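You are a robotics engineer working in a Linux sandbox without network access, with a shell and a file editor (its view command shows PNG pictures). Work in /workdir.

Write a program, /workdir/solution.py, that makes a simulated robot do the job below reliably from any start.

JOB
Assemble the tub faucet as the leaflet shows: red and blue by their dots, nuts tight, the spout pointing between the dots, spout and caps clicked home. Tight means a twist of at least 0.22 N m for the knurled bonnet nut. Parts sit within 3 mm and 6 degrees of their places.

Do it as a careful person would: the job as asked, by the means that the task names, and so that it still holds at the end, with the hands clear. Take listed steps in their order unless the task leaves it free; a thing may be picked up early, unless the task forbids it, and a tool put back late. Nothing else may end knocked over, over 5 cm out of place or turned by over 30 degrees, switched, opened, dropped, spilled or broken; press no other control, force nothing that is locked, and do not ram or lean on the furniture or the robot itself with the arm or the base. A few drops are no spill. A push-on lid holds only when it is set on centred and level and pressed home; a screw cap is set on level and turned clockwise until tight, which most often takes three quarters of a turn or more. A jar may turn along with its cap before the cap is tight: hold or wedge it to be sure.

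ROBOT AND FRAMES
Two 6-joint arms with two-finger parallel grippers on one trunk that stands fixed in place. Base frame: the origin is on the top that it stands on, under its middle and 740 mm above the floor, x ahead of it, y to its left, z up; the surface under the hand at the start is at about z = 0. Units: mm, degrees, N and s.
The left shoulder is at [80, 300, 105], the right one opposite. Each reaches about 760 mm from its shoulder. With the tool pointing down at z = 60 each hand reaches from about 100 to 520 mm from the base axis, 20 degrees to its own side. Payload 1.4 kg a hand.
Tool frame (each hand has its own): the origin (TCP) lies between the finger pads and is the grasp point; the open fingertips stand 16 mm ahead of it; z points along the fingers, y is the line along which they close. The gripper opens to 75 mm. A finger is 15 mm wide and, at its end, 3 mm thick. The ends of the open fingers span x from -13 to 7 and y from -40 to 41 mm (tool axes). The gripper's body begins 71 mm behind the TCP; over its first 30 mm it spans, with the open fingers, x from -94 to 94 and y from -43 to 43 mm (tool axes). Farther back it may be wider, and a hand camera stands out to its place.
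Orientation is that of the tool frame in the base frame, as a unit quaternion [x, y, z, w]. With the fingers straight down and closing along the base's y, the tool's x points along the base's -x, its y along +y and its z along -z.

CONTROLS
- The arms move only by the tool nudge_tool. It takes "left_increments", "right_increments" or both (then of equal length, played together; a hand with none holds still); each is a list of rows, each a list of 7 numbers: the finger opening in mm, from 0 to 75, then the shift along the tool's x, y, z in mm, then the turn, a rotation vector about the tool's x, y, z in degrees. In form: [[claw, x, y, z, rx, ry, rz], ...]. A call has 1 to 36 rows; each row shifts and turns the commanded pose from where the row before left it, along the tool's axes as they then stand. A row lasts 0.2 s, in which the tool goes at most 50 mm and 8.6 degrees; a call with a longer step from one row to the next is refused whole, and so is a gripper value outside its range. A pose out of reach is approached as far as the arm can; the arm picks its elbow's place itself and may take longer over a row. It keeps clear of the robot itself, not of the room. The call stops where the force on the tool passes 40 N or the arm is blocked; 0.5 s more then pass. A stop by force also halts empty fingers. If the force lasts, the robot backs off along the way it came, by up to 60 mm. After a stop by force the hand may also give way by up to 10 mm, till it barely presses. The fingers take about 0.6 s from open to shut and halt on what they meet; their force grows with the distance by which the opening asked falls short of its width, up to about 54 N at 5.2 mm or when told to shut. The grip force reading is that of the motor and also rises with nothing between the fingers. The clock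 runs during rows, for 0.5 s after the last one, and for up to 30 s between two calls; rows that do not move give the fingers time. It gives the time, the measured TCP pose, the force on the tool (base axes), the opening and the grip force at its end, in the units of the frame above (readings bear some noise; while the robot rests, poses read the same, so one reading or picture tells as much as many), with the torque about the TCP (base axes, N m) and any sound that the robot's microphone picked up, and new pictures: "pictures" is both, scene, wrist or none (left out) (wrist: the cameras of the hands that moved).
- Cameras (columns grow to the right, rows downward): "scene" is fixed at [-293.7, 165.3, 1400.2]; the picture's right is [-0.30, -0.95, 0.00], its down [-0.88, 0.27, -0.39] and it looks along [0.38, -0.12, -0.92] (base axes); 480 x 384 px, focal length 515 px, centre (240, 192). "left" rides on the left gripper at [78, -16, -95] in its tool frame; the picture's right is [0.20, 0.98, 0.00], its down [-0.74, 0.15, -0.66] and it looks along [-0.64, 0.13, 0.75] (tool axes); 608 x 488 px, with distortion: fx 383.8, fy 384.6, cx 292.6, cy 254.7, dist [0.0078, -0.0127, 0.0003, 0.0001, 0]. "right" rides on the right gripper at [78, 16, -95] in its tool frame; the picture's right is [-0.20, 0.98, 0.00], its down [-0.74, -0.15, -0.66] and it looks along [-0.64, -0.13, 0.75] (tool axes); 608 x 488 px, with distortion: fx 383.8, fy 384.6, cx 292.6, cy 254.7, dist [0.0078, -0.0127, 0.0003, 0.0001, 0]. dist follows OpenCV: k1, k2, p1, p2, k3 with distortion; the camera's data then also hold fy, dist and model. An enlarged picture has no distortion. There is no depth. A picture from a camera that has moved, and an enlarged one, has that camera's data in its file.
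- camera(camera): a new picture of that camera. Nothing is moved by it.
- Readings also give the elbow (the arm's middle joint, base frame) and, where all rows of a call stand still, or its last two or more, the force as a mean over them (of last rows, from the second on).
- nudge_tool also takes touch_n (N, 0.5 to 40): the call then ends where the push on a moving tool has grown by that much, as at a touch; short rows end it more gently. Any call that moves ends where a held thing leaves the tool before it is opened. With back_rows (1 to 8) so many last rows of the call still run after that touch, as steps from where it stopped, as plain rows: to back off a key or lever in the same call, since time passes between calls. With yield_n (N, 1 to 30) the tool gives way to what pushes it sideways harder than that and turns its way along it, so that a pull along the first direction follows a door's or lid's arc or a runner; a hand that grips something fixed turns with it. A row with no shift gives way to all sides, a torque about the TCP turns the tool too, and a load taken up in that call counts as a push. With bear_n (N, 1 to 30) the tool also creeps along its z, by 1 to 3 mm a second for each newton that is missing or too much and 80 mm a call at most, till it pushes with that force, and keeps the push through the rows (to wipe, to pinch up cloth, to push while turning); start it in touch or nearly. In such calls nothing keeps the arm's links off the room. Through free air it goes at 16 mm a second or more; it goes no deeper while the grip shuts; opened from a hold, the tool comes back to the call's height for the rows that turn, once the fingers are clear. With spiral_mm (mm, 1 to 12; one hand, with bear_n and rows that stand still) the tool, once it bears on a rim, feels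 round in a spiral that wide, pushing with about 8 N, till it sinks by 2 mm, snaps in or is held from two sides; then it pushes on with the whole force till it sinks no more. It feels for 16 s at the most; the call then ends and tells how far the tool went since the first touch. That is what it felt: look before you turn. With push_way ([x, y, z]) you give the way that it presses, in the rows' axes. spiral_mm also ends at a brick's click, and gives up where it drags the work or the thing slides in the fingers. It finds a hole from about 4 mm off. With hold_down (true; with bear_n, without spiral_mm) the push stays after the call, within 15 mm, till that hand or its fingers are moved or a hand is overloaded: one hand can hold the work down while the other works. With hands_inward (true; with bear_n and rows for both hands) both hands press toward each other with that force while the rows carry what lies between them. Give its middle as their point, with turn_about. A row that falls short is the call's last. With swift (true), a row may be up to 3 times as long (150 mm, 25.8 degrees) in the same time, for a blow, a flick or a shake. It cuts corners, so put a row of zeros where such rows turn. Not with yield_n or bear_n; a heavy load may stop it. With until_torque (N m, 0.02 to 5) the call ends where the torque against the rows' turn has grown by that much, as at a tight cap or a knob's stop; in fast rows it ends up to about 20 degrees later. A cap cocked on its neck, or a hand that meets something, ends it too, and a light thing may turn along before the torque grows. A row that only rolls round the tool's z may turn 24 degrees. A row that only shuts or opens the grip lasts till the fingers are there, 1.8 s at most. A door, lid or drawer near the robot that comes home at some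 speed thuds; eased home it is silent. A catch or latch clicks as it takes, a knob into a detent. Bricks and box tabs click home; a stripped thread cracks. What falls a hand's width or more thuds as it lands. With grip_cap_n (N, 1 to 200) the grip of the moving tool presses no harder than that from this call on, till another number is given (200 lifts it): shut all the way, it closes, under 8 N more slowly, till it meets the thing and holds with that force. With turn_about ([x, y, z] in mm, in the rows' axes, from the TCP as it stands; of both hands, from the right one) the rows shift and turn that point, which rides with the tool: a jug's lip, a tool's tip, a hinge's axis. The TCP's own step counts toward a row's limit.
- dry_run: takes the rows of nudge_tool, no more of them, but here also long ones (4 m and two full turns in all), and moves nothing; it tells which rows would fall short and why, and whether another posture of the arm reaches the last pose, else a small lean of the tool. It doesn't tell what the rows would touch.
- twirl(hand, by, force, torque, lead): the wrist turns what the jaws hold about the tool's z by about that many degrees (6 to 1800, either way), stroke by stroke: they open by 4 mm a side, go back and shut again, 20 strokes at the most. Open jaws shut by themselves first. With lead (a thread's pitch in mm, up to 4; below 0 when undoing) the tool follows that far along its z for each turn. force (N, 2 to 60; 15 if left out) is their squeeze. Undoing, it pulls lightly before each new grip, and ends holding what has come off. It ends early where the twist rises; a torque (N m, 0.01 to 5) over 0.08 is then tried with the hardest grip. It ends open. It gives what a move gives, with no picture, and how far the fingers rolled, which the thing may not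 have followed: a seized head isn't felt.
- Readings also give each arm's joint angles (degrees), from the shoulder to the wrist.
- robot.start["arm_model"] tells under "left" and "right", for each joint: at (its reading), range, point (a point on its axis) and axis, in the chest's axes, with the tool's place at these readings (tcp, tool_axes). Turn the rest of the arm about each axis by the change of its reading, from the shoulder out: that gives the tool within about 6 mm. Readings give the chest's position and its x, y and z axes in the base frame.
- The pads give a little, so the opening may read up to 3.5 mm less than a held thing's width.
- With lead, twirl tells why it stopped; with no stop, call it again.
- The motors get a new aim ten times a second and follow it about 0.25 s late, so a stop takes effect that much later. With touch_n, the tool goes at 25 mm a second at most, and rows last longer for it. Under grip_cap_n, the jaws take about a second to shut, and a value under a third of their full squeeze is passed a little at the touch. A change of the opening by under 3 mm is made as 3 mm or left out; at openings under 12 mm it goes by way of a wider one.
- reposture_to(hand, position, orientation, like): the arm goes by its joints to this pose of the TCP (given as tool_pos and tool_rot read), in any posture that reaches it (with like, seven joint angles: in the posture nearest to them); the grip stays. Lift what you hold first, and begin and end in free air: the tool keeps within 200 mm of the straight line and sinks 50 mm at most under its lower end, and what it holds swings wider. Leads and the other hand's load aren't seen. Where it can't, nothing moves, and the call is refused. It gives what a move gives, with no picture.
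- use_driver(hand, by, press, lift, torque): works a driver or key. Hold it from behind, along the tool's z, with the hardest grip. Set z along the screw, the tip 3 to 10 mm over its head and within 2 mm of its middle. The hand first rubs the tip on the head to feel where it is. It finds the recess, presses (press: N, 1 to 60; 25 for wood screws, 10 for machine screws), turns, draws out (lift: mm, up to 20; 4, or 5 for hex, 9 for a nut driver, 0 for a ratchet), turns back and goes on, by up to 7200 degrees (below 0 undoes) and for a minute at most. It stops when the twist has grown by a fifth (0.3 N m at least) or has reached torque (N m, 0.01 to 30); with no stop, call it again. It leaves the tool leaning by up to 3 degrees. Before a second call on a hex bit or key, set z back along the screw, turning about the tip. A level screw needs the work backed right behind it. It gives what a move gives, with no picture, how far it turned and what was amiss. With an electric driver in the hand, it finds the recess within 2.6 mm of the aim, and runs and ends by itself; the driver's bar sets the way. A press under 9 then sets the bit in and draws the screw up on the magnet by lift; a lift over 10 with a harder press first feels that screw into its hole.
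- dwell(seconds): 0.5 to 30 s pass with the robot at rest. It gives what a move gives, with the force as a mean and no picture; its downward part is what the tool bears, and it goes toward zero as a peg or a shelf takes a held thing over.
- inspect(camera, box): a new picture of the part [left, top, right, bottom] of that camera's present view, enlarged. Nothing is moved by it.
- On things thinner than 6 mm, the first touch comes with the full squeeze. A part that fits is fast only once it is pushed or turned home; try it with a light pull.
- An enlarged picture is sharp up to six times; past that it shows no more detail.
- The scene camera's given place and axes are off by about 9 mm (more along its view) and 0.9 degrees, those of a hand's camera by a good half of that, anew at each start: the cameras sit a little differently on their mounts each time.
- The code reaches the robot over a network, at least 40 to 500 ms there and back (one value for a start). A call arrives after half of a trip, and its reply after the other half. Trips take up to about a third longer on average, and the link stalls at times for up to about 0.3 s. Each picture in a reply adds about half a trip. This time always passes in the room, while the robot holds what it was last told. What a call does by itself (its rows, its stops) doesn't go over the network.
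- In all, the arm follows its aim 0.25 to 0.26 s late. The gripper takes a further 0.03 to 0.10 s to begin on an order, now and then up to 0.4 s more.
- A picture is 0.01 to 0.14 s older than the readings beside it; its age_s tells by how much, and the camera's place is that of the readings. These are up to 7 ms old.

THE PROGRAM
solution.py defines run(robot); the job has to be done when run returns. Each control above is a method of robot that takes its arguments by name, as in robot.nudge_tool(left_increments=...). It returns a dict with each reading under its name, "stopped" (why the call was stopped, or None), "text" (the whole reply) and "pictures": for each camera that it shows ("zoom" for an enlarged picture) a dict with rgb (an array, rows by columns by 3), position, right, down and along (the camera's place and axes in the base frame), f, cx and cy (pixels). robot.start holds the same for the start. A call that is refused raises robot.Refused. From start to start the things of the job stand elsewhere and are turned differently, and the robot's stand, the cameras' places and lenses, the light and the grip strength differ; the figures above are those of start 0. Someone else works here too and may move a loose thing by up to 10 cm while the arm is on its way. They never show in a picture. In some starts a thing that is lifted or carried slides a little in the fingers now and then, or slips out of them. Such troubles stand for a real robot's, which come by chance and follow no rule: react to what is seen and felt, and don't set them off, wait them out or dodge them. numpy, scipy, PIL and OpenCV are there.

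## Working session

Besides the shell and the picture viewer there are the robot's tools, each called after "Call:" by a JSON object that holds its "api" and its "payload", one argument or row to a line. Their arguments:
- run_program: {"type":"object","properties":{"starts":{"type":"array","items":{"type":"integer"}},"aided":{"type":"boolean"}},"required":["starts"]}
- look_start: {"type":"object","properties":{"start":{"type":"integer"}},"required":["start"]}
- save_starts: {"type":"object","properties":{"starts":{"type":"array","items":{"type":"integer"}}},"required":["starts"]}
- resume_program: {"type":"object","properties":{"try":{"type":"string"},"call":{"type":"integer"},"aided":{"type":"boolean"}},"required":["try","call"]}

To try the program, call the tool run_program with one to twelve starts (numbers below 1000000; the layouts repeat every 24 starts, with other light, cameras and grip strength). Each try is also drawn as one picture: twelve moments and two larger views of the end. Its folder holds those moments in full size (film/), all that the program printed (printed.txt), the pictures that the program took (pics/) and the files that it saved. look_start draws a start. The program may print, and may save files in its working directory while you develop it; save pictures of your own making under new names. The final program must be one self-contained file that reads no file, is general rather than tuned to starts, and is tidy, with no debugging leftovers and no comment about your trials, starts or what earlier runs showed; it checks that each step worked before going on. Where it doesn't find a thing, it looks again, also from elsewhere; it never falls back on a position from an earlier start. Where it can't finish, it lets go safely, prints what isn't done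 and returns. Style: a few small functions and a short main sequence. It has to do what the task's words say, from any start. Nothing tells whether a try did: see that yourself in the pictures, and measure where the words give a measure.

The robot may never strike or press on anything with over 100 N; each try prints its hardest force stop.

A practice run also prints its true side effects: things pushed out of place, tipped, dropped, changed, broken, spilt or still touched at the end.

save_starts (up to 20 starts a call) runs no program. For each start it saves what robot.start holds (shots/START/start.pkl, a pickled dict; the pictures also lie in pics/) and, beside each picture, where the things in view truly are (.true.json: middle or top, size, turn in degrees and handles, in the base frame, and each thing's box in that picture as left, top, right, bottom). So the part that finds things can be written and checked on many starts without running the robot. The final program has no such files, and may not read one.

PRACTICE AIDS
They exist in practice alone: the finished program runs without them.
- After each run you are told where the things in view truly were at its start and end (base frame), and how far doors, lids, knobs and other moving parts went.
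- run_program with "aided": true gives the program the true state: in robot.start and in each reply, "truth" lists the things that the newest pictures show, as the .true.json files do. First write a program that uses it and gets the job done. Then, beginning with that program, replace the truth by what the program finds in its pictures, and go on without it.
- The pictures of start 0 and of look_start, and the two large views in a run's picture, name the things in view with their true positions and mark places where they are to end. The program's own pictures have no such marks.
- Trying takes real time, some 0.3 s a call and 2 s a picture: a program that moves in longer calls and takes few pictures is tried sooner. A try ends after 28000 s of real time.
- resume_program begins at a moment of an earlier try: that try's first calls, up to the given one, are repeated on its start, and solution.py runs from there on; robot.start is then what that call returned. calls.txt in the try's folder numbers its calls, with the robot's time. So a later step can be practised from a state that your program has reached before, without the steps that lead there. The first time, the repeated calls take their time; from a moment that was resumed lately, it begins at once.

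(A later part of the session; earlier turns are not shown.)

```bash
cd /workdir && wc -l src/*.py && cat src/00_head.py src/10_kin.py src/20_arm.py
```

```text
    13 src/00_head.py
   100 src/10_kin.py
   205 src/20_arm.py
   159 src/25_shapes.py
   105 src/30_survey.py
   207 src/35_find.py
   163 src/40_room.py
   169 src/45_plan.py
    97 src/50_moves.py
   101 src/60_hands.py
   194 src/65_search.py
   218 src/67_carry.py
   252 src/70_job.py
    58 src/80_main.py
  2041 total
"""Assembles the tub faucet in the leaflet's order."""
import contextlib
import itertools

import cv2
import numpy as np
from numpy.linalg import inv, norm
from scipy import ndimage
from scipy.optimize import linear_sum_assignment
from scipy.sparse.csgraph import dijkstra
from scipy.spatial.transform import Rotation

cv2.setNumThreads(1)
# ---------------------------------------------------------------- kinematics
# Joint angles are in degrees and count the same way on both arms. A pose is a 4 x 4 matrix.

UP = np.array([0.0, 0.0, 1.0])
BASE = {"left": np.array([60.0, 300.0, 0.0]), "right": np.array([60.0, -300.0, 0.0])}
MIRROR = {"left": np.array([-1, 1, 1, 1, -1, -1]), "right": np.ones(6)}
LINKS = ((2, (20, 0, 105)), (1, (0, 0, 264)), (1, (-60, 0, 245)), (1, (0, 0, 74)), (0, (0, 0, 0)), (2, (44, 0, 166.3)))
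LOWEST = np.array([-148.0, -88, 2, -88, -88, -118])
HIGHEST = np.array([148.0, 118, 175, 88, 88, 118])


def unit(v):
    return v / np.linalg.norm(v, axis=-1, keepdims=True)


def shift(v):
    v = np.asarray(v, float)
    pose = np.tile(np.eye(4), v.shape[:-1] + (1, 1))
    pose[..., :3, 3] = v
    return pose


def spin(axis, degrees):
    angle = np.radians(degrees)
    pose = np.tile(np.eye(4), np.shape(angle) + (1, 1))
    i, j = (axis + 1) % 3, (axis + 2) % 3
    pose[..., i, i] = pose[..., j, j] = np.cos(angle)
    pose[..., j, i] = np.sin(angle)
    pose[..., i, j] = -np.sin(angle)
    return pose


def twist(step):
    """The pose of a shift (mm) and a rotation vector (degrees)."""
    pose = shift(step[:3])
    pose[:3, :3] = Rotation.from_rotvec(step[3:], degrees=True).as_matrix()
    return pose


def upright(pose):
    return shift(pose[:3, 3]) @ spin(2, np.degrees(np.arctan2(pose[1, 0], pose[0, 0])))


def step_between(a, b):
    step = inv(a) @ b
    return np.concatenate([step[..., :3, 3], Rotation.from_matrix(step[..., :3, :3]).as_rotvec(degrees=True)], -1)


def apply(pose, points):
    return np.asarray(points, float) @ np.swapaxes(pose[..., :3, :3], -1, -2) + (
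        pose[:3, 3] if pose.ndim == 2 else pose[..., None, :3, 3])


def chain(hand, q):
    """The frames at the six joints and at the TCP."""
    frames = [shift(BASE[hand]) + np.zeros(np.shape(q)[:-1] + (4, 4))]
    for k, (axis, link) in enumerate(LINKS):
        frames.append(frames[-1] @ spin(axis, q[..., k]) @ shift(link))
    return frames


def forward(hand, q):
    return chain(hand, q)[-1]


def jacobian(hand, q, point):
    """How a point on the hand shifts (mm) and the hand turns (radians) for each radian of each joint."""
    frames = chain(hand, q)
    axes = np.array([frame[:3, axis] for frame, (axis, _) in zip(frames, LINKS)])
    return np.vstack([np.cross(axes, point - np.array(frames)[:6, :3, 3]).T, axes.T])


def backward(hand, pose):
    """The joint angles that give a TCP pose; NaN well beyond the arm's length."""
    wrist = (pose @ shift(-np.array(LINKS[5][1])))[..., :3, 3] - BASE[hand]
    swing = np.degrees(np.arctan2(wrist[..., 1], wrist[..., 0]))
    turned = spin(2, -swing) @ pose
    slope = np.arctan2(turned[..., 0, 2], turned[..., 2, 2]) % (2 * np.pi)
    out = np.hypot(wrist[..., 0], wrist[..., 1]) - 20 - 74 * np.sin(slope)
    high = wrist[..., 2] - 105 - 74 * np.cos(slope)
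    upper, fore = 264.0, np.hypot(60, 245)
    cosine = (out ** 2 + high ** 2 - upper ** 2 - fore ** 2) / (2 * upper * fore)
    bend = np.arccos(np.where(abs(cosine) < 1.08, np.clip(cosine, -1, 0.998), np.nan))
    shoulder = np.arctan2(out, high) - np.arctan2(fore * np.sin(bend), upper + fore * np.cos(bend))
    elbow = bend + np.arctan2(60, 245)
    rest = [shoulder, elbow, slope - shoulder - elbow, -np.arcsin(np.clip(turned[..., 1, 2], -1, 1)),
            np.arctan2(turned[..., 1, 0], turned[..., 1, 1])]
    return np.stack([swing] + [np.degrees(a) for a in rest], -1)


def slack(q):
    """Degrees left to the nearest joint limit; the elbow keeps further off its stretched posture."""
    room = np.minimum(q - LOWEST - [0, 0, 20, 0, 0, 0], HIGHEST - q).min(-1)
    return np.nan_to_num(room, nan=-99.0)


def picture_pose(picture):
    pose = shift(picture["position"])
    pose[:3, :3] = Rotation.from_matrix(np.array([picture[k] for k in ("right", "down", "along")]).T).as_matrix()
    return pose
# ---------------------------------------------------------------- the arms

PLAY = np.array([0.165, 0.04, 0.03, 0.065, 0.07, 0.1])  # degrees by which a link trails its motor
FLEX = np.array([0.0, 0.05, 0.05, 0.3, 0.68, 0.45])  # degrees that a link gives for each N m
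WEIGHTS = ((2, 14.4, (0, 0, -132)), (3, 9.6, (10, 0, -125)), (4, 8.5, (0, 0, -5)), (6, 8.8, (-39, 0, -76)))
FINGER = ((7, 0, 16), (7, 3, 16), (-3, 0, 16), (-3, 3, 16), (-45, 0, -30), (-45, 16, -30), (7, 0, -60), (7, 30, -55), (-45, 30, -55))
FIST = np.array([(-8, 0, -15, 30), (-50, 0, -62, 48), (-44, 0, -115, 42), (30, 0, -120, 22), (82, 0, -105, 34)], float)
MIDDLE = {"left": np.array([340.0, 285, 100]), "right": np.array([340.0, -285, 100])}
WORKSPACE = np.array(list(itertools.product((-80.0, 80), (-120, 120), (-50, 50))))
SPOKES = unit(np.array([way for way in itertools.product((-1.0, 0, 1), repeat=3) if any(way)]))
PARKED = np.array([-32.0, -32, 92, 75, 0, 0])
PER_CALL = 36


class Trouble(Exception):
    """A step did not work out."""


class Short(Trouble):
    """The arm has left out part of a move, so as to keep clear of the robot itself."""


def gravity_torque(hand, q, weights=WEIGHTS):
    frames, torque = chain(hand, q), np.zeros(np.shape(q))
    for link, weight, place in weights:
        centre = (frames[link] @ shift(place))[..., :3, 3]
        for k in range(1, link):
            axis, lever = frames[k][..., :3, LINKS[k][0]], centre - frames[k][..., :3, 3]
            torque[..., k] -= weight / 1000 * (axis[..., 0] * lever[..., 1] - axis[..., 1] * lever[..., 0])
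    return torque


class Arm:
    """One arm: its readings, its last aim, and how its hand and camera truly lie."""

    def __init__(self, robot, hand):
        self.robot, self.hand, self.parked = robot, hand, PARKED * MIRROR[hand]
        self.opening, self.held, self.other, self.barred = 75.0, None, None, []
        self.note(robot.start)
        self.aim = self.q
        self.given_mount = inv(forward(hand, self.q)) @ picture_pose(robot.start["pictures"][hand])
        self.adjust(np.zeros(17))

    def note(self, reply):
        self.reply = reply
        place = np.array(reply[self.hand + "_tool_pos"], float)
        pose = shift(place)
        pose[:3, :3] = Rotation.from_quat(reply[self.hand + "_tool_rot"]).as_matrix()
        q = (np.delete(reply[self.hand + "_joint angles"], 2) - [0, 0, 0, 0, 90, 0]) * MIRROR[self.hand]
        now = forward(self.hand, q)
        miss = np.r_[place - now[:3, 3], Rotation.from_matrix(pose[:3, :3] @ now[:3, :3].T).as_rotvec()]
        trust = np.array([15.0, 15, 15, 1300, 1300, 1300])
        slopes = np.radians(jacobian(self.hand, q, place)) * trust[:, None]
        self.q = q + np.linalg.solve(slopes.T @ slopes + 30 ** 2 * np.eye(6), slopes.T @ (miss * trust))
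        self.width, self.force = reply[self.hand + "_width"], norm(reply[self.hand + "_wrist_force"])
        self.torque = reply[self.hand + "_wrist_torque"][2]
        if self.held and self.held.kind in CLICKING and ("snap" in reply["text"] or "click" in reply["text"]):
            self.held.clicked = True

    def adjust(self, values):
        """Takes offsets of five joints, of the camera's mount and of the footing.

        The readings are set up to be right on the whole, which gives most of the footing."""
        self.offsets = np.r_[0, values[:5]]
        self.mount = shift(values[5:8]) @ self.given_mount @ twist(np.r_[0, 0, 0, values[8:11]])
        q = backward(self.hand, shift(MIDDLE[self.hand] + WORKSPACE) @ spin(1, 180))
        true = forward(self.hand, q + self.offsets + FLEX * gravity_torque(self.hand, q))[:, :3, 3]
        turn = Rotation.align_vectors(WORKSPACE, true - true.mean(0))[0].as_rotvec(degrees=True)
        self.footing = shift(MIDDLE[self.hand]) @ twist(values[11:] + np.r_[0, 0, 0, turn]) @ shift(-true.mean(0))

    def bent(self, q):
        """The readings q of this moment, with the joints' play and the links' sag."""
        return q + FLEX * gravity_torque(self.hand, q) - PLAY * np.clip((self.aim - q) / 0.3, -1, 1)

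    def pose_at(self, angles):
        return self.footing @ forward(self.hand, angles + self.offsets)

    def tcp(self):
        return self.pose_at(self.bent(self.q))

    def joints_for(self, pose):
        """The readings at which the TCP truly has this pose (or these poses)."""
        q = backward(self.hand, inv(self.footing) @ pose) - self.offsets
        return q - FLEX * gravity_torque(self.hand, q)

    def holds_spout(self):
        return self.held is not None and self.held.kind == "spout"

    def body(self):
        """Balls along the arm from its foot to its wrist, as rows of a place and a radius."""
        joints = [frame[:3, 3] for frame in chain(self.hand, self.q)[:5]]
        return np.insert(np.vstack([np.linspace(a, b, 8)[1:] for a, b in zip(joints, joints[1:])]), 3, 36.0, 1)

    def fist(self):
        """Balls round the hand."""
        return np.c_[apply(self.tcp(), FIST[:, :3]), FIST[:, 3]]

    def rows(self, path):
        poses = forward(self.hand, np.array([self.aim] + list(path)))
        return [[float(self.opening)] + step.tolist() for step in step_between(poses[:-1], poses[1:])]

    def count(self, start, end, speed=1.0):
        """How many rows the way between two postures takes."""
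        poses = forward(self.hand, np.linspace(start, end, 9))
        steps = step_between(poses[:-1], poses[1:])
        longest = max(norm(steps[:, :3], axis=1).max() / 48, norm(steps[:, 3:], axis=1).max() / 8.3)
        return max(1, int(np.ceil(8 * longest / speed)))

    def through(self, postures, speed=1.0):
        path, start = [], self.aim
        for end in postures:
            path += list(np.linspace(start, end, self.count(start, end, speed) + 1)[1:])
            start = end
        return path

    def reaches(self, start, pose, margin):
        """Asks whether the arm gets from one pose to another, and a margin beyond, without meeting the robot itself."""
        first, last, *beyond = self.joints_for(np.array([start, pose, *shift(np.vstack([np.eye(3), -np.eye(3)]) * margin) @ pose]))
        ends = [self.aim, np.r_[first[0], -10, 80, 75, 0, first[5]], first, last]
        path = np.vstack([np.linspace(a, b, 8)[1:] for a, b in zip(ends, ends[1:])] + [q for q in beyond if slack(q) > -15])
        rows = self.rows(np.clip(path, LOWEST + 0.1, HIGHEST - 0.1))
        return "every row is in reach" in self.robot.dry_run(**{self.hand + "_increments": rows})["text"]

    def resync(self, q=None):
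        """Gives the arm an absolute aim, so that later rows start from a known one."""
        q = self.q if q is None else q
        pose = forward(self.hand, q)
        self.note(self.robot.reposture_to(hand=self.hand, position=pose[:3, 3].tolist(),
                                          orientation=Rotation.from_matrix(pose[:3, :3]).as_quat().tolist()))
        self.aim = q

    def view(self, picture):
        """A picture of this hand's camera, with the place where the camera truly was."""
        q = backward(self.hand, picture_pose(picture) @ inv(self.given_mount))
        return View(picture, self, self.bent(q))


def play(paths, **options):
    """Plays equally long joint paths of one or both arms; returns the last reply."""
    length = len(next(iter(paths.values())))
    for first in range(0, length, PER_CALL):
        parts = {arm: np.clip(path[first:first + PER_CALL], LOWEST + 0.1, HIGHEST - 0.1) for arm, path in paths.items()}
        rows = {arm.hand + "_increments": arm.rows(part) for arm, part in parts.items()}
        reply = next(iter(paths)).robot.nudge_tool(**rows, **(options if first + PER_CALL >= length else {}))
        for arm, part in parts.items():
            arm.note(reply)
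            arm.aim = part[-1]
        if reply["stopped"] or "out of reach" in reply["text"]:
            for arm in parts:
                arm.barred += [] if reply["stopped"] else [arm.aim]
                arm.resync()
            raise Trouble(f"a move was stopped ({reply['stopped']})") if reply["stopped"] else Short("a move fell short")
    return reply


class View:
    """A picture without distortion, and its camera."""

    def __init__(self, picture, arm, bent):
        self.arm, self.bent = arm, bent
        self.lens = np.array([[picture["f"], 0, picture["cx"] - 0.5],
                              [0, picture.get("fy", picture["f"]), picture["cy"] - 0.5], [0, 0, 1]])
        self.rgb = np.ascontiguousarray(picture["rgb"], np.uint8)
        if "dist" in picture:
            self.rgb = cv2.undistort(self.rgb, self.lens, np.array(picture["dist"], float))
        self.width, self.load = arm.width, arm.held and apply(arm.held.hold, arm.held.shape[:, :3])
        self.body = np.vstack([(0, 0, 25, 42), arm.body(), arm.other.body(), arm.other.fist()])
        self.place()

    def place(self):
        self.tcp = self.arm.pose_at(self.bent)
        self.pose = self.tcp @ self.arm.mount
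        self.eye = self.pose[:3, 3]
        self.room = hand_mask(self)

    def project(self, points):
        seen = (np.asarray(points, float) - self.eye) @ self.pose[:3, :3] @ self.lens.T
        return seen[..., :2] / np.maximum(seen[..., 2:], 1.0)

    def rays(self, pixels):
        return unit(np.insert(np.asarray(pixels, float), 2, 1.0, -1) @ inv(self.lens).T @ self.pose[:3, :3].T)

    def on_level(self, pixels, z):
        rays = self.rays(pixels)
        return self.eye + rays * (z - self.eye[2]) / np.minimum(rays[..., 2:], -1e-3)

    def sample(self, pixels):
        return cv2.remap(self.rgb, np.asarray(pixels, np.float32), None, cv2.INTER_LINEAR).astype(np.float32)

    def shows(self, pixels):
        """True for pixels in the picture that the hand itself does not hide."""
        column, row = np.moveaxis(np.clip(pixels, 0, np.array(self.room.shape[::-1]) - 1).astype(int), -1, 0)
        return self.room[row, column]


def hand_mask(view, margin=5, loaded=True):
    """True for the pixels that are not hidden by the robot, nor by what its hand holds."""
    mask = np.pad(np.ones(np.array(view.rgb.shape[:2]) - 2, np.uint8), 1)
    finger = np.array(FINGER) + [0, view.width / 2, 0]
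    parts = [finger, finger * [1, -1, 1], list(itertools.product((-94, 7), (-50, 50), (-62, -80)))]
    hulls = [apply(view.tcp, corners) for corners in parts + ([view.load] if loaded and view.load is not None else [])]
    hulls += [ball[:3] + ball[3] * SPOKES for ball in view.body if (ball[:3] - view.eye) @ view.pose[:3, 2] > ball[3] + 10]
    for points in hulls:
        cv2.fillConvexPoly(mask, cv2.convexHull(view.project(points).round().astype(np.int32)), 0)
    return cv2.erode(mask, np.ones((2 * margin + 1,) * 2, np.uint8)) > 0
```

```bash
cd /workdir && cat src/25_shapes.py src/30_survey.py
```

```text
# ---------------------------------------------------------------- shapes, and fitting them to pictures

FEET, DECK, RIM, POST_TOP, BOARD = 29.0, 46.0, 66.0, 86.0, 20.0  # heights: the plate's feet, its top, valve body, post, spout holder
VALVE, DOTS = 115.0, -42.0  # how far the valves lie to each side of the plate's middle, and their dots behind it
POST, PIN = (0.0, 12.0), (0.0, -69.7)  # on the plate, on the spout
ARCH_MIDDLE, ARCH_RADIUS, ARCH_END = (0.0, -68.7, 34.9), 69.4, 154.0
SEAT = (0.0, 57.5, BOARD)  # the spout's place on its holder


def mesh(grid, crease=30.0):
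    """The edges of a surface made of stacked loops, without the first and the last loop.

    A row holds an edge's middle, its span, the normals on both sides, and whether it is convex and sharp."""
    after = np.roll(grid, -1, 1)
    normals = unit(np.cross(after[1:] - grid[:-1], grid[1:] - after[:-1]))
    centres = (grid[1:] + grid[:-1] + after[1:] + after[:-1]) / 4
    loops = (grid[1:-1], after[1:-1], normals[:-1], normals[1:], centres[1:])
    seams = (grid[1:-2], grid[2:-1], np.roll(normals, 1, 1)[1:-1], normals[1:-1], centres[1:-1])
    a, b, first, second, beyond = [np.concatenate(pair).reshape(-1, 3) for pair in zip(loops, seams)]
    convex = (first * (beyond - a)).sum(1) < 1e-6
    sharp = (first * second).sum(1) < np.cos(np.radians(crease))
    return np.c_[(a + b) / 2, b - a, first, second, convex, sharp]


def lathe(profile, at=(0, 0), sides=32, crease=30.0):
    """A turned body from its (radius, height) profile."""
    profile = np.array(profile, float)
    rows = [np.linspace(a, b, int(abs(b[1] - a[1]) / 3) + 2)[1:] for a, b in zip(profile[1:-2], profile[2:-1])]
    radius, height = np.vstack([profile[:2], *rows, profile[-1]]).T[..., None]
    angle = np.linspace(0, 2 * np.pi, sides, endpoint=False)
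    return mesh(np.stack([at[0] + radius * np.cos(angle), at[1] + radius * np.sin(angle), height + 0 * angle], -1), crease)


def slab(length, width, top):
    """The far edges of a board's top."""
    corners = np.array([[1, 1], [-1, 1], [-1, -1], [1, -1], [1, 1]]) * [length / 2, width / 2]
    loop = np.vstack([np.linspace(a, b, 20, endpoint=False) for a, b in zip(corners, corners[1:])])
    return mesh(np.array([np.insert(loop * size, 2, z, 1) for size, z in ((1, top - 5), (1, top), (0.5, top))]), 100.0)


def ribbon(bend):
    """Half the width and half the thickness of the spout's arch at this angle (radians) from its socket."""
    return 20.0 - 5.9 * np.exp(-2 * abs(bend)), 6.3 + 3.9 * np.exp(-1.7 * abs(bend))


def arch():
    bends = np.r_[np.linspace(2, ARCH_END, 40), ARCH_END]
    bend, around = np.meshgrid(np.radians(bends), np.linspace(0, 2 * np.pi, 32, endpoint=False), indexing="ij")
    boxy = (np.cos(around) ** 4 + np.sin(around) ** 4) ** -0.25 * np.r_[np.ones(40), 0.5][:, None]
    across, radius = ribbon(bend)[0] * boxy * np.cos(around), ARCH_RADIUS + ribbon(bend)[1] * boxy * np.sin(around)
    return mesh(np.stack([across, radius * np.cos(bend), radius * np.sin(bend)], -1) + ARCH_MIDDLE, 60.0)


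def behind_arch(points, eye):
    """True for the spout's points that its arch hides from an eye."""
    x, y, z = np.moveaxis(points[:, None] + unit(eye - points)[:, None] * np.arange(4, 130, 4)[:, None] - ARCH_MIDDLE, -1, 0)
    bend = np.arctan2(z, y)
    inside = (x / ribbon(bend)[0]) ** 4 + ((np.hypot(y, z) - ARCH_RADIUS) / ribbon(bend)[1]) ** 4 < 0.7
    return (inside & (bend > 0) & (bend < np.radians(ARCH_END))).any(1)


def valve(at):
    return lathe([(9, DECK), (15.6, DECK), (15.6, RIM - 1), (14.6, RIM), (12.5, RIM), (11.5, RIM - 1), (11.5, DECK)], at, 24)


def post(at):
    return lathe([(5, DECK), (10, DECK), (10, POST_TOP - 2.5), (7.5, POST_TOP), (1, POST_TOP)], at)


def ring(radius, at, z):
    return lathe([(radius, z - 1), (radius, z), (1, z)], at, 20)


def rim(radius, z, sides=(-1, -1)):
    """A level circle that shows from below or, with sides of both signs, from everywhere."""
    turns, normals = spin(2, np.arange(0, 360, 10.0)), np.outer(sides, UP).ravel()
    return np.c_[radius * turns[:, :3, 0] + z * UP, np.radians(10) * radius * turns[:, :3, 1], np.tile([*normals, 1, 1], (36, 1))]


SHAPES = {
    "cartridge": lathe([(1, 0), (11, 0), (11, 25), (4, 25), (4, 79.5), (2.8, 81), (1, 81)], sides=24),
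    "nut": lathe([(9, 0), (19.7, 0), (19.7, 21), (18.6, 22), (5.2, 22), (5.2, 15)]),
    "cover": lathe([(9, 0), (26, 0), (26, 2), (24.5, 6), (24.5, 36), (21.9, 39.7), (5, 41), (5, 35)], crease=28.0),
    "knob": lathe([(9, 0), (13.5, 0), (20, 6), (22.5, 15), (22.5, 22), (19, 30), (10.2, 36), (5, 36)], crease=100.0),
    "cap": lathe([(1, 0), (9, 0), (9, 11), (7, 13), (4, 13.8), (1, 14)], sides=24, crease=40.0),
    "flange": lathe([(12, 0), (27, 0), (27, 7.6), (23, 11), (10.9, 11), (10.9, 5)], crease=45.0),
    "button": lathe([(1, 0), (8.5, 0), (8.5, 14), (6.5, 16), (4, 16.8), (1, 17)], sides=24, crease=40.0),
    "spout": np.vstack([lathe([(9, 0), (20, 0), (20, 34.4), (18, 36.4), (9, 36.4)]), arch(),
                        lathe([(7.5, 108), (7.5, 110), (7.5, 111.6), (3, 111.6), (3, 119.6), (2, 120.6), (1, 120.6)], PIN, 48)]),
    "holder": np.vstack([slab(190, 175, BOARD)] + [ring(12, (x, 7.5), BOARD) for x in (-70, 70)]),
    "plate": np.vstack([slab(360, 110, DECK), post(POST)]
                       + [part for x in (-VALVE, VALVE) for part in (valve((x, 0)), ring(7.5, (x, DOTS), DECK))]),
}
DETAILS = {"nut": [rim(16.5, 0)], "cover": [rim(22, 0)], "cap": [rim(4.3, 0.8), rim(5.2, 0)], "button": [rim(3.3, 0.8)],
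           "holder": [SHAPES["spout"] + np.r_[SEAT, np.zeros(11)]]}
SHAPES = {kind: np.vstack([shape, *DETAILS.get(kind, [])]) for kind, shape in SHAPES.items()}
IN_KNOB = [rim(13.3, 0, (1, -1)), rim(10, 36, (1, -1))] + 2 * [lathe([(4.6, -1), (4.6, 0), (4.6, 36), (4.6, 37)])]
TONES = np.array([[0.4, 0.5, 0.1], [2.0, -2.0, 0.0], [-0.7, -0.7, 1.4]], np.float32) / 6  # brightness and two hues


def outline(shape, pose, view):
    """The edges that a view shows of a shape: their middles, their pixels, normals there, and weights."""
    toward = apply(inv(pose), view.eye) - shape[:, :3]
    first, second = (toward * shape[:, 6:9]).sum(1) > 0, (toward * shape[:, 9:12]).sum(1) > 0
    shown = shape[((first != second) & (shape[:, 12] > 0)) | (first & second & (shape[:, 13] > 0))]
    if shape is SHAPES["spout"]:
        shown = shown[~behind_arch(shown[:, :3], apply(inv(pose), view.eye))]
    pixels, ends = [view.project(apply(pose, shown[:, :3] + k * shown[:, 3:6])) for k in (0, 0.1)]
    keep = view.shows(pixels) & (norm(ends - pixels, axis=1) > 0.03)
    along = (ends - pixels)[keep]
    return shown[keep, :3], pixels[keep], unit(along[:, ::-1] * [1, -1]), np.minimum(norm(along, axis=1) * 2.5, 1.0)


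def edges_near(view, pixels, normals, reach):
    """How far along each normal the likeliest edge lies (pixels), and how clear it is (0 to 1)."""
    steps = np.arange(-int(reach) - 3, int(reach) + 4)
    line = pixels[:, None] + normals[:, None] * steps[:, None]
    sideways = (normals[:, ::-1] * [1, -1])[:, None]
    colours = sum(view.sample(line + side * sideways) for side in (-1, 0, 1)) / 3
    tones = np.sqrt(colours + 10) @ TONES.T
    slope = norm(tones[:, 2:] - tones[:, :-2], axis=2)
    before, here, after = slope[:, :-2], slope[:, 1:-1], slope[:, 2:]
    clear = (here >= before) * (here > after) * here ** 2 / (here ** 2 + 0.15 ** 2)
    peak = np.arange(len(pixels)), (clear * here ** 0.25 * np.exp(-(steps[2:-2] / reach) ** 2)).argmax(1)
    between = (after - before)[peak] / np.maximum(2 * (2 * here - before - after)[peak], 1e-4)
    return steps[2:-2][peak[1]] + np.clip(between, -0.5, 0.5), clear[peak]


def fit(shape, pose, views, freedom, reaches=(6.0, 4.0, 2.5, 1.5, 1.0, 1.0), frame=None):
    """Shifts and turns a shape onto the edges in the views; returns its pose and how well each view agrees.

    freedom tells by how much (mm, degrees) it may be off along and about the axes of frame; reaches are in mm."""
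    frame = pose if frame is None else frame
    tie, free = inv(frame) @ pose, np.flatnonzero(freedom)
    stiff = np.diag(np.array(freedom, float)[free] ** -2.0)
    step, agreement = np.zeros(6), np.zeros((len(views), 2))
    for reach in reaches:
        pose = frame @ twist(step) @ tie
        nudged = np.array([frame @ twist(step + 0.1 * np.eye(6)[k]) @ tie for k in free])
        normal, pull = stiff.copy(), -stiff @ step[free]
        for k, view in enumerate(views):
            points, pixels, normals, weights = outline(shape, pose, view)
            if len(points) < 6:
                agreement[k] = 0
                continue
            span = max(1.5, reach * view.lens[0, 0] / norm(apply(pose, points.mean(0)) - view.eye))
            offsets, clear = edges_near(view, pixels, normals, span)
            slopes = ((view.project(apply(nudged, points)) - pixels) * normals).sum(-1) / 0.1
            agreeing = weights * clear / (1 + (1.5 * offsets / span) ** 2) ** 2
            agreement[k] = agreeing.sum(), weights.sum()
            trust = agreeing * min(1.0, 60 / weights.sum()) / (0.5 * span) ** 2
            normal += slopes * trust @ slopes.T
            pull += slopes * trust @ offsets
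        step[free] += np.linalg.solve(normal, pull)
    return frame @ twist(step) @ tie, agreement


def rating(agreement):
    return agreement[:, 0].sum() / (agreement[:, 1].sum() + 5)
# ---------------------------------------------------------------- survey and self-calibration

SURVEY = np.array([[20, -5, 80, 83, 0, 30], [48, -38, 102, 81, 7, 84], [14, -39, 113, 77, -38, 89],
                   [-4, -6, 97, 83, -47, 96], [0, 7, 70, 82, -37, 90], [-64, -37, 106, 81, -47, 103],
                   [25, -30, 105, 70, 10, -20], [46, -5, 105, 73, 67, -89], [17, -25, 96, 81, 43, -106],
                   [11, -20, 118, 80, 51, -103], [-22, -14, 95, 81, 44, -112]], float)


def keypoints(view):
    sift = cv2.SIFT_create(900, contrastThreshold=0.012, enable_precise_upscale=True)
    points, marks = sift.detectAndCompute(cv2.cvtColor(view.rgb, cv2.COLOR_RGB2GRAY), hand_mask(view, 25).astype(np.uint8))
    if len(points) < 2:
        return np.zeros((2, 3)), np.zeros((2, 128), np.float32)
    return view.rays([p.pt for p in points]) @ view.pose[:3, :3], np.sqrt(marks / marks.sum(1, keepdims=True))


def crossings(poses, first, second, rays_a, rays_b):
    """Where matched rays come closest, by what angle (degrees) they miss, and how unsure that place is."""
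    a, b = np.einsum("nij,nj->ni", poses[first, :3, :3], rays_a), np.einsum("nij,nj->ni", poses[second, :3, :3], rays_b)
    eye, line = poses[first, :3, 3], poses[second, :3, 3] - poses[first, :3, 3]
    across = np.cross(a, b)
    sine = np.maximum(norm(across, axis=1), 1e-3)
    far_a, far_b = [(np.cross(line, ray) * across).sum(1) / sine ** 2 for ray in (b, a)]
    points = eye + (a * far_a[:, None] + line + b * far_b[:, None]) / 2
    far = np.hypot(far_a, far_b) + 1e-6
    miss = np.degrees((line * across).sum(1) / sine / far)
    return points, np.where(np.minimum(far_a, far_b) > 60, miss, 20.0), np.radians(far / sine)


class Calibration:
    """Finds the arms' joint offsets, footings and camera mounts from spots seen in two pictures."""

    SPREAD = np.array([0.35, 0.6, 2.7, 1.5, 2.0, 6, 5, 7, 0.35, 0.3, 0.3, 0.7, 0.7, 0.7, 0.17, 0.17, 0.13])

    def __init__(self, arms):
        self.arms, self.views, self.marks, self.matches = arms, [], [], []
        self.guess = np.zeros(2 * len(self.SPREAD))

    def add(self, view):
        """Matches a view with the earlier ones. A match holds both views' numbers, both rays and a weight."""
        rays, marks = keypoints(view)
        for k, (old_rays, old_marks) in enumerate(self.marks):
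            apart = np.sqrt(np.maximum(2 - 2 * marks @ old_marks.T, 0))
            twin, two = apart.argmin(1), np.partition(apart, 1, axis=1)
            keep = np.flatnonzero((two[:, 0] < 0.72 * two[:, 1]) & (apart.argmin(0)[twin] == np.arange(len(twin))))
            keep = keep[np.argsort(two[keep, 0])[:50]] if len(keep) >= 6 else []
            self.matches += [(len(self.views), k, rays[n], old_rays[twin[n]], min(1.0, np.sqrt(20 / len(keep)))) for n in keep]
        self.views.append(view)
        self.marks.append((rays, marks))

    def cameras(self, guess):
        poses = np.zeros((len(self.views), 4, 4))
        for arm, values in zip(self.arms, np.split(guess, 2) * self.SPREAD):
            arm.adjust(values)
            mine = [k for k, view in enumerate(self.views) if view.arm is arm]
            poses[mine] = arm.pose_at(np.array([self.views[k].bent for k in mine])) @ arm.mount
        return poses

    def solve(self, scales):
        """Refines the guess, taking misses of up to about these angles as good; returns the good spots."""
        *rays, weights = [np.array(column) for column in zip(*self.matches)]

        def misfit(guess, levels):
            points, miss, unsure = crossings(self.cameras(guess), *rays)
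            return np.r_[miss, np.nan_to_num((points[:, 2] - levels) / unsure)]

        for scale in scales:
            points, miss, unsure = crossings(self.cameras(self.guess), *rays)
            good, levels = (abs(miss) < 2 * scale) & (unsure < 25), np.full(len(miss), np.nan)
            for height in (0.0, BOARD, DECK) if scale < 0.2 else ():
                levels[good & (abs(points[:, 2] - height) < 3)] = height
            now = misfit(self.guess, levels)
            slopes = np.array([misfit(self.guess + 1e-4 * step, levels) - now for step in np.eye(len(self.guess))]) / 1e-4
            start = self.guess.copy()
            for _ in range(6):
                trust = (np.tile(weights, 2) / (2 * scale) / (1 + ((now + (self.guess - start) @ slopes) / scale) ** 2 / 4)) ** 2
                self.guess = start - np.linalg.solve(slopes * trust @ slopes.T + np.eye(len(start)), slopes * trust @ now + start)
        points, miss, unsure = crossings(self.cameras(self.guess), *rays)
        for view in self.views:
            view.place()
        return points[(abs(miss) < 2 * scale) & (unsure < 25)]

    def begin(self, views):
        for view in views:
            self.add(view)
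        return self.solve((3.0, 2.0, 1.0, 0.5, 0.25, 0.15, 0.1, 0.08))


def move_both(arms, postures, **options):
    rows = max(arm.count(arm.aim, posture) for arm, posture in zip(arms, postures))
    return play({arm: list(np.linspace(arm.aim, posture, rows + 1)[1:]) + [posture] * 2
                 for arm, posture in zip(arms, postures)}, **options)


def survey(arms):
    """Raises both hands and looks over the whole table from above."""
    move_both(arms, [arm.q + [0, -15, 0, -4, 0, 0] for arm in arms])
    for arm in arms:
        arm.resync(arm.aim)
        arm.opening = 0.0
    views = []
    for posture in SURVEY:
        reply = move_both(arms, [posture * MIRROR[arm.hand] for arm in arms], pictures="wrist")
        views += [arm.view(reply["pictures"][arm.hand]) for arm in arms]
    return views
```

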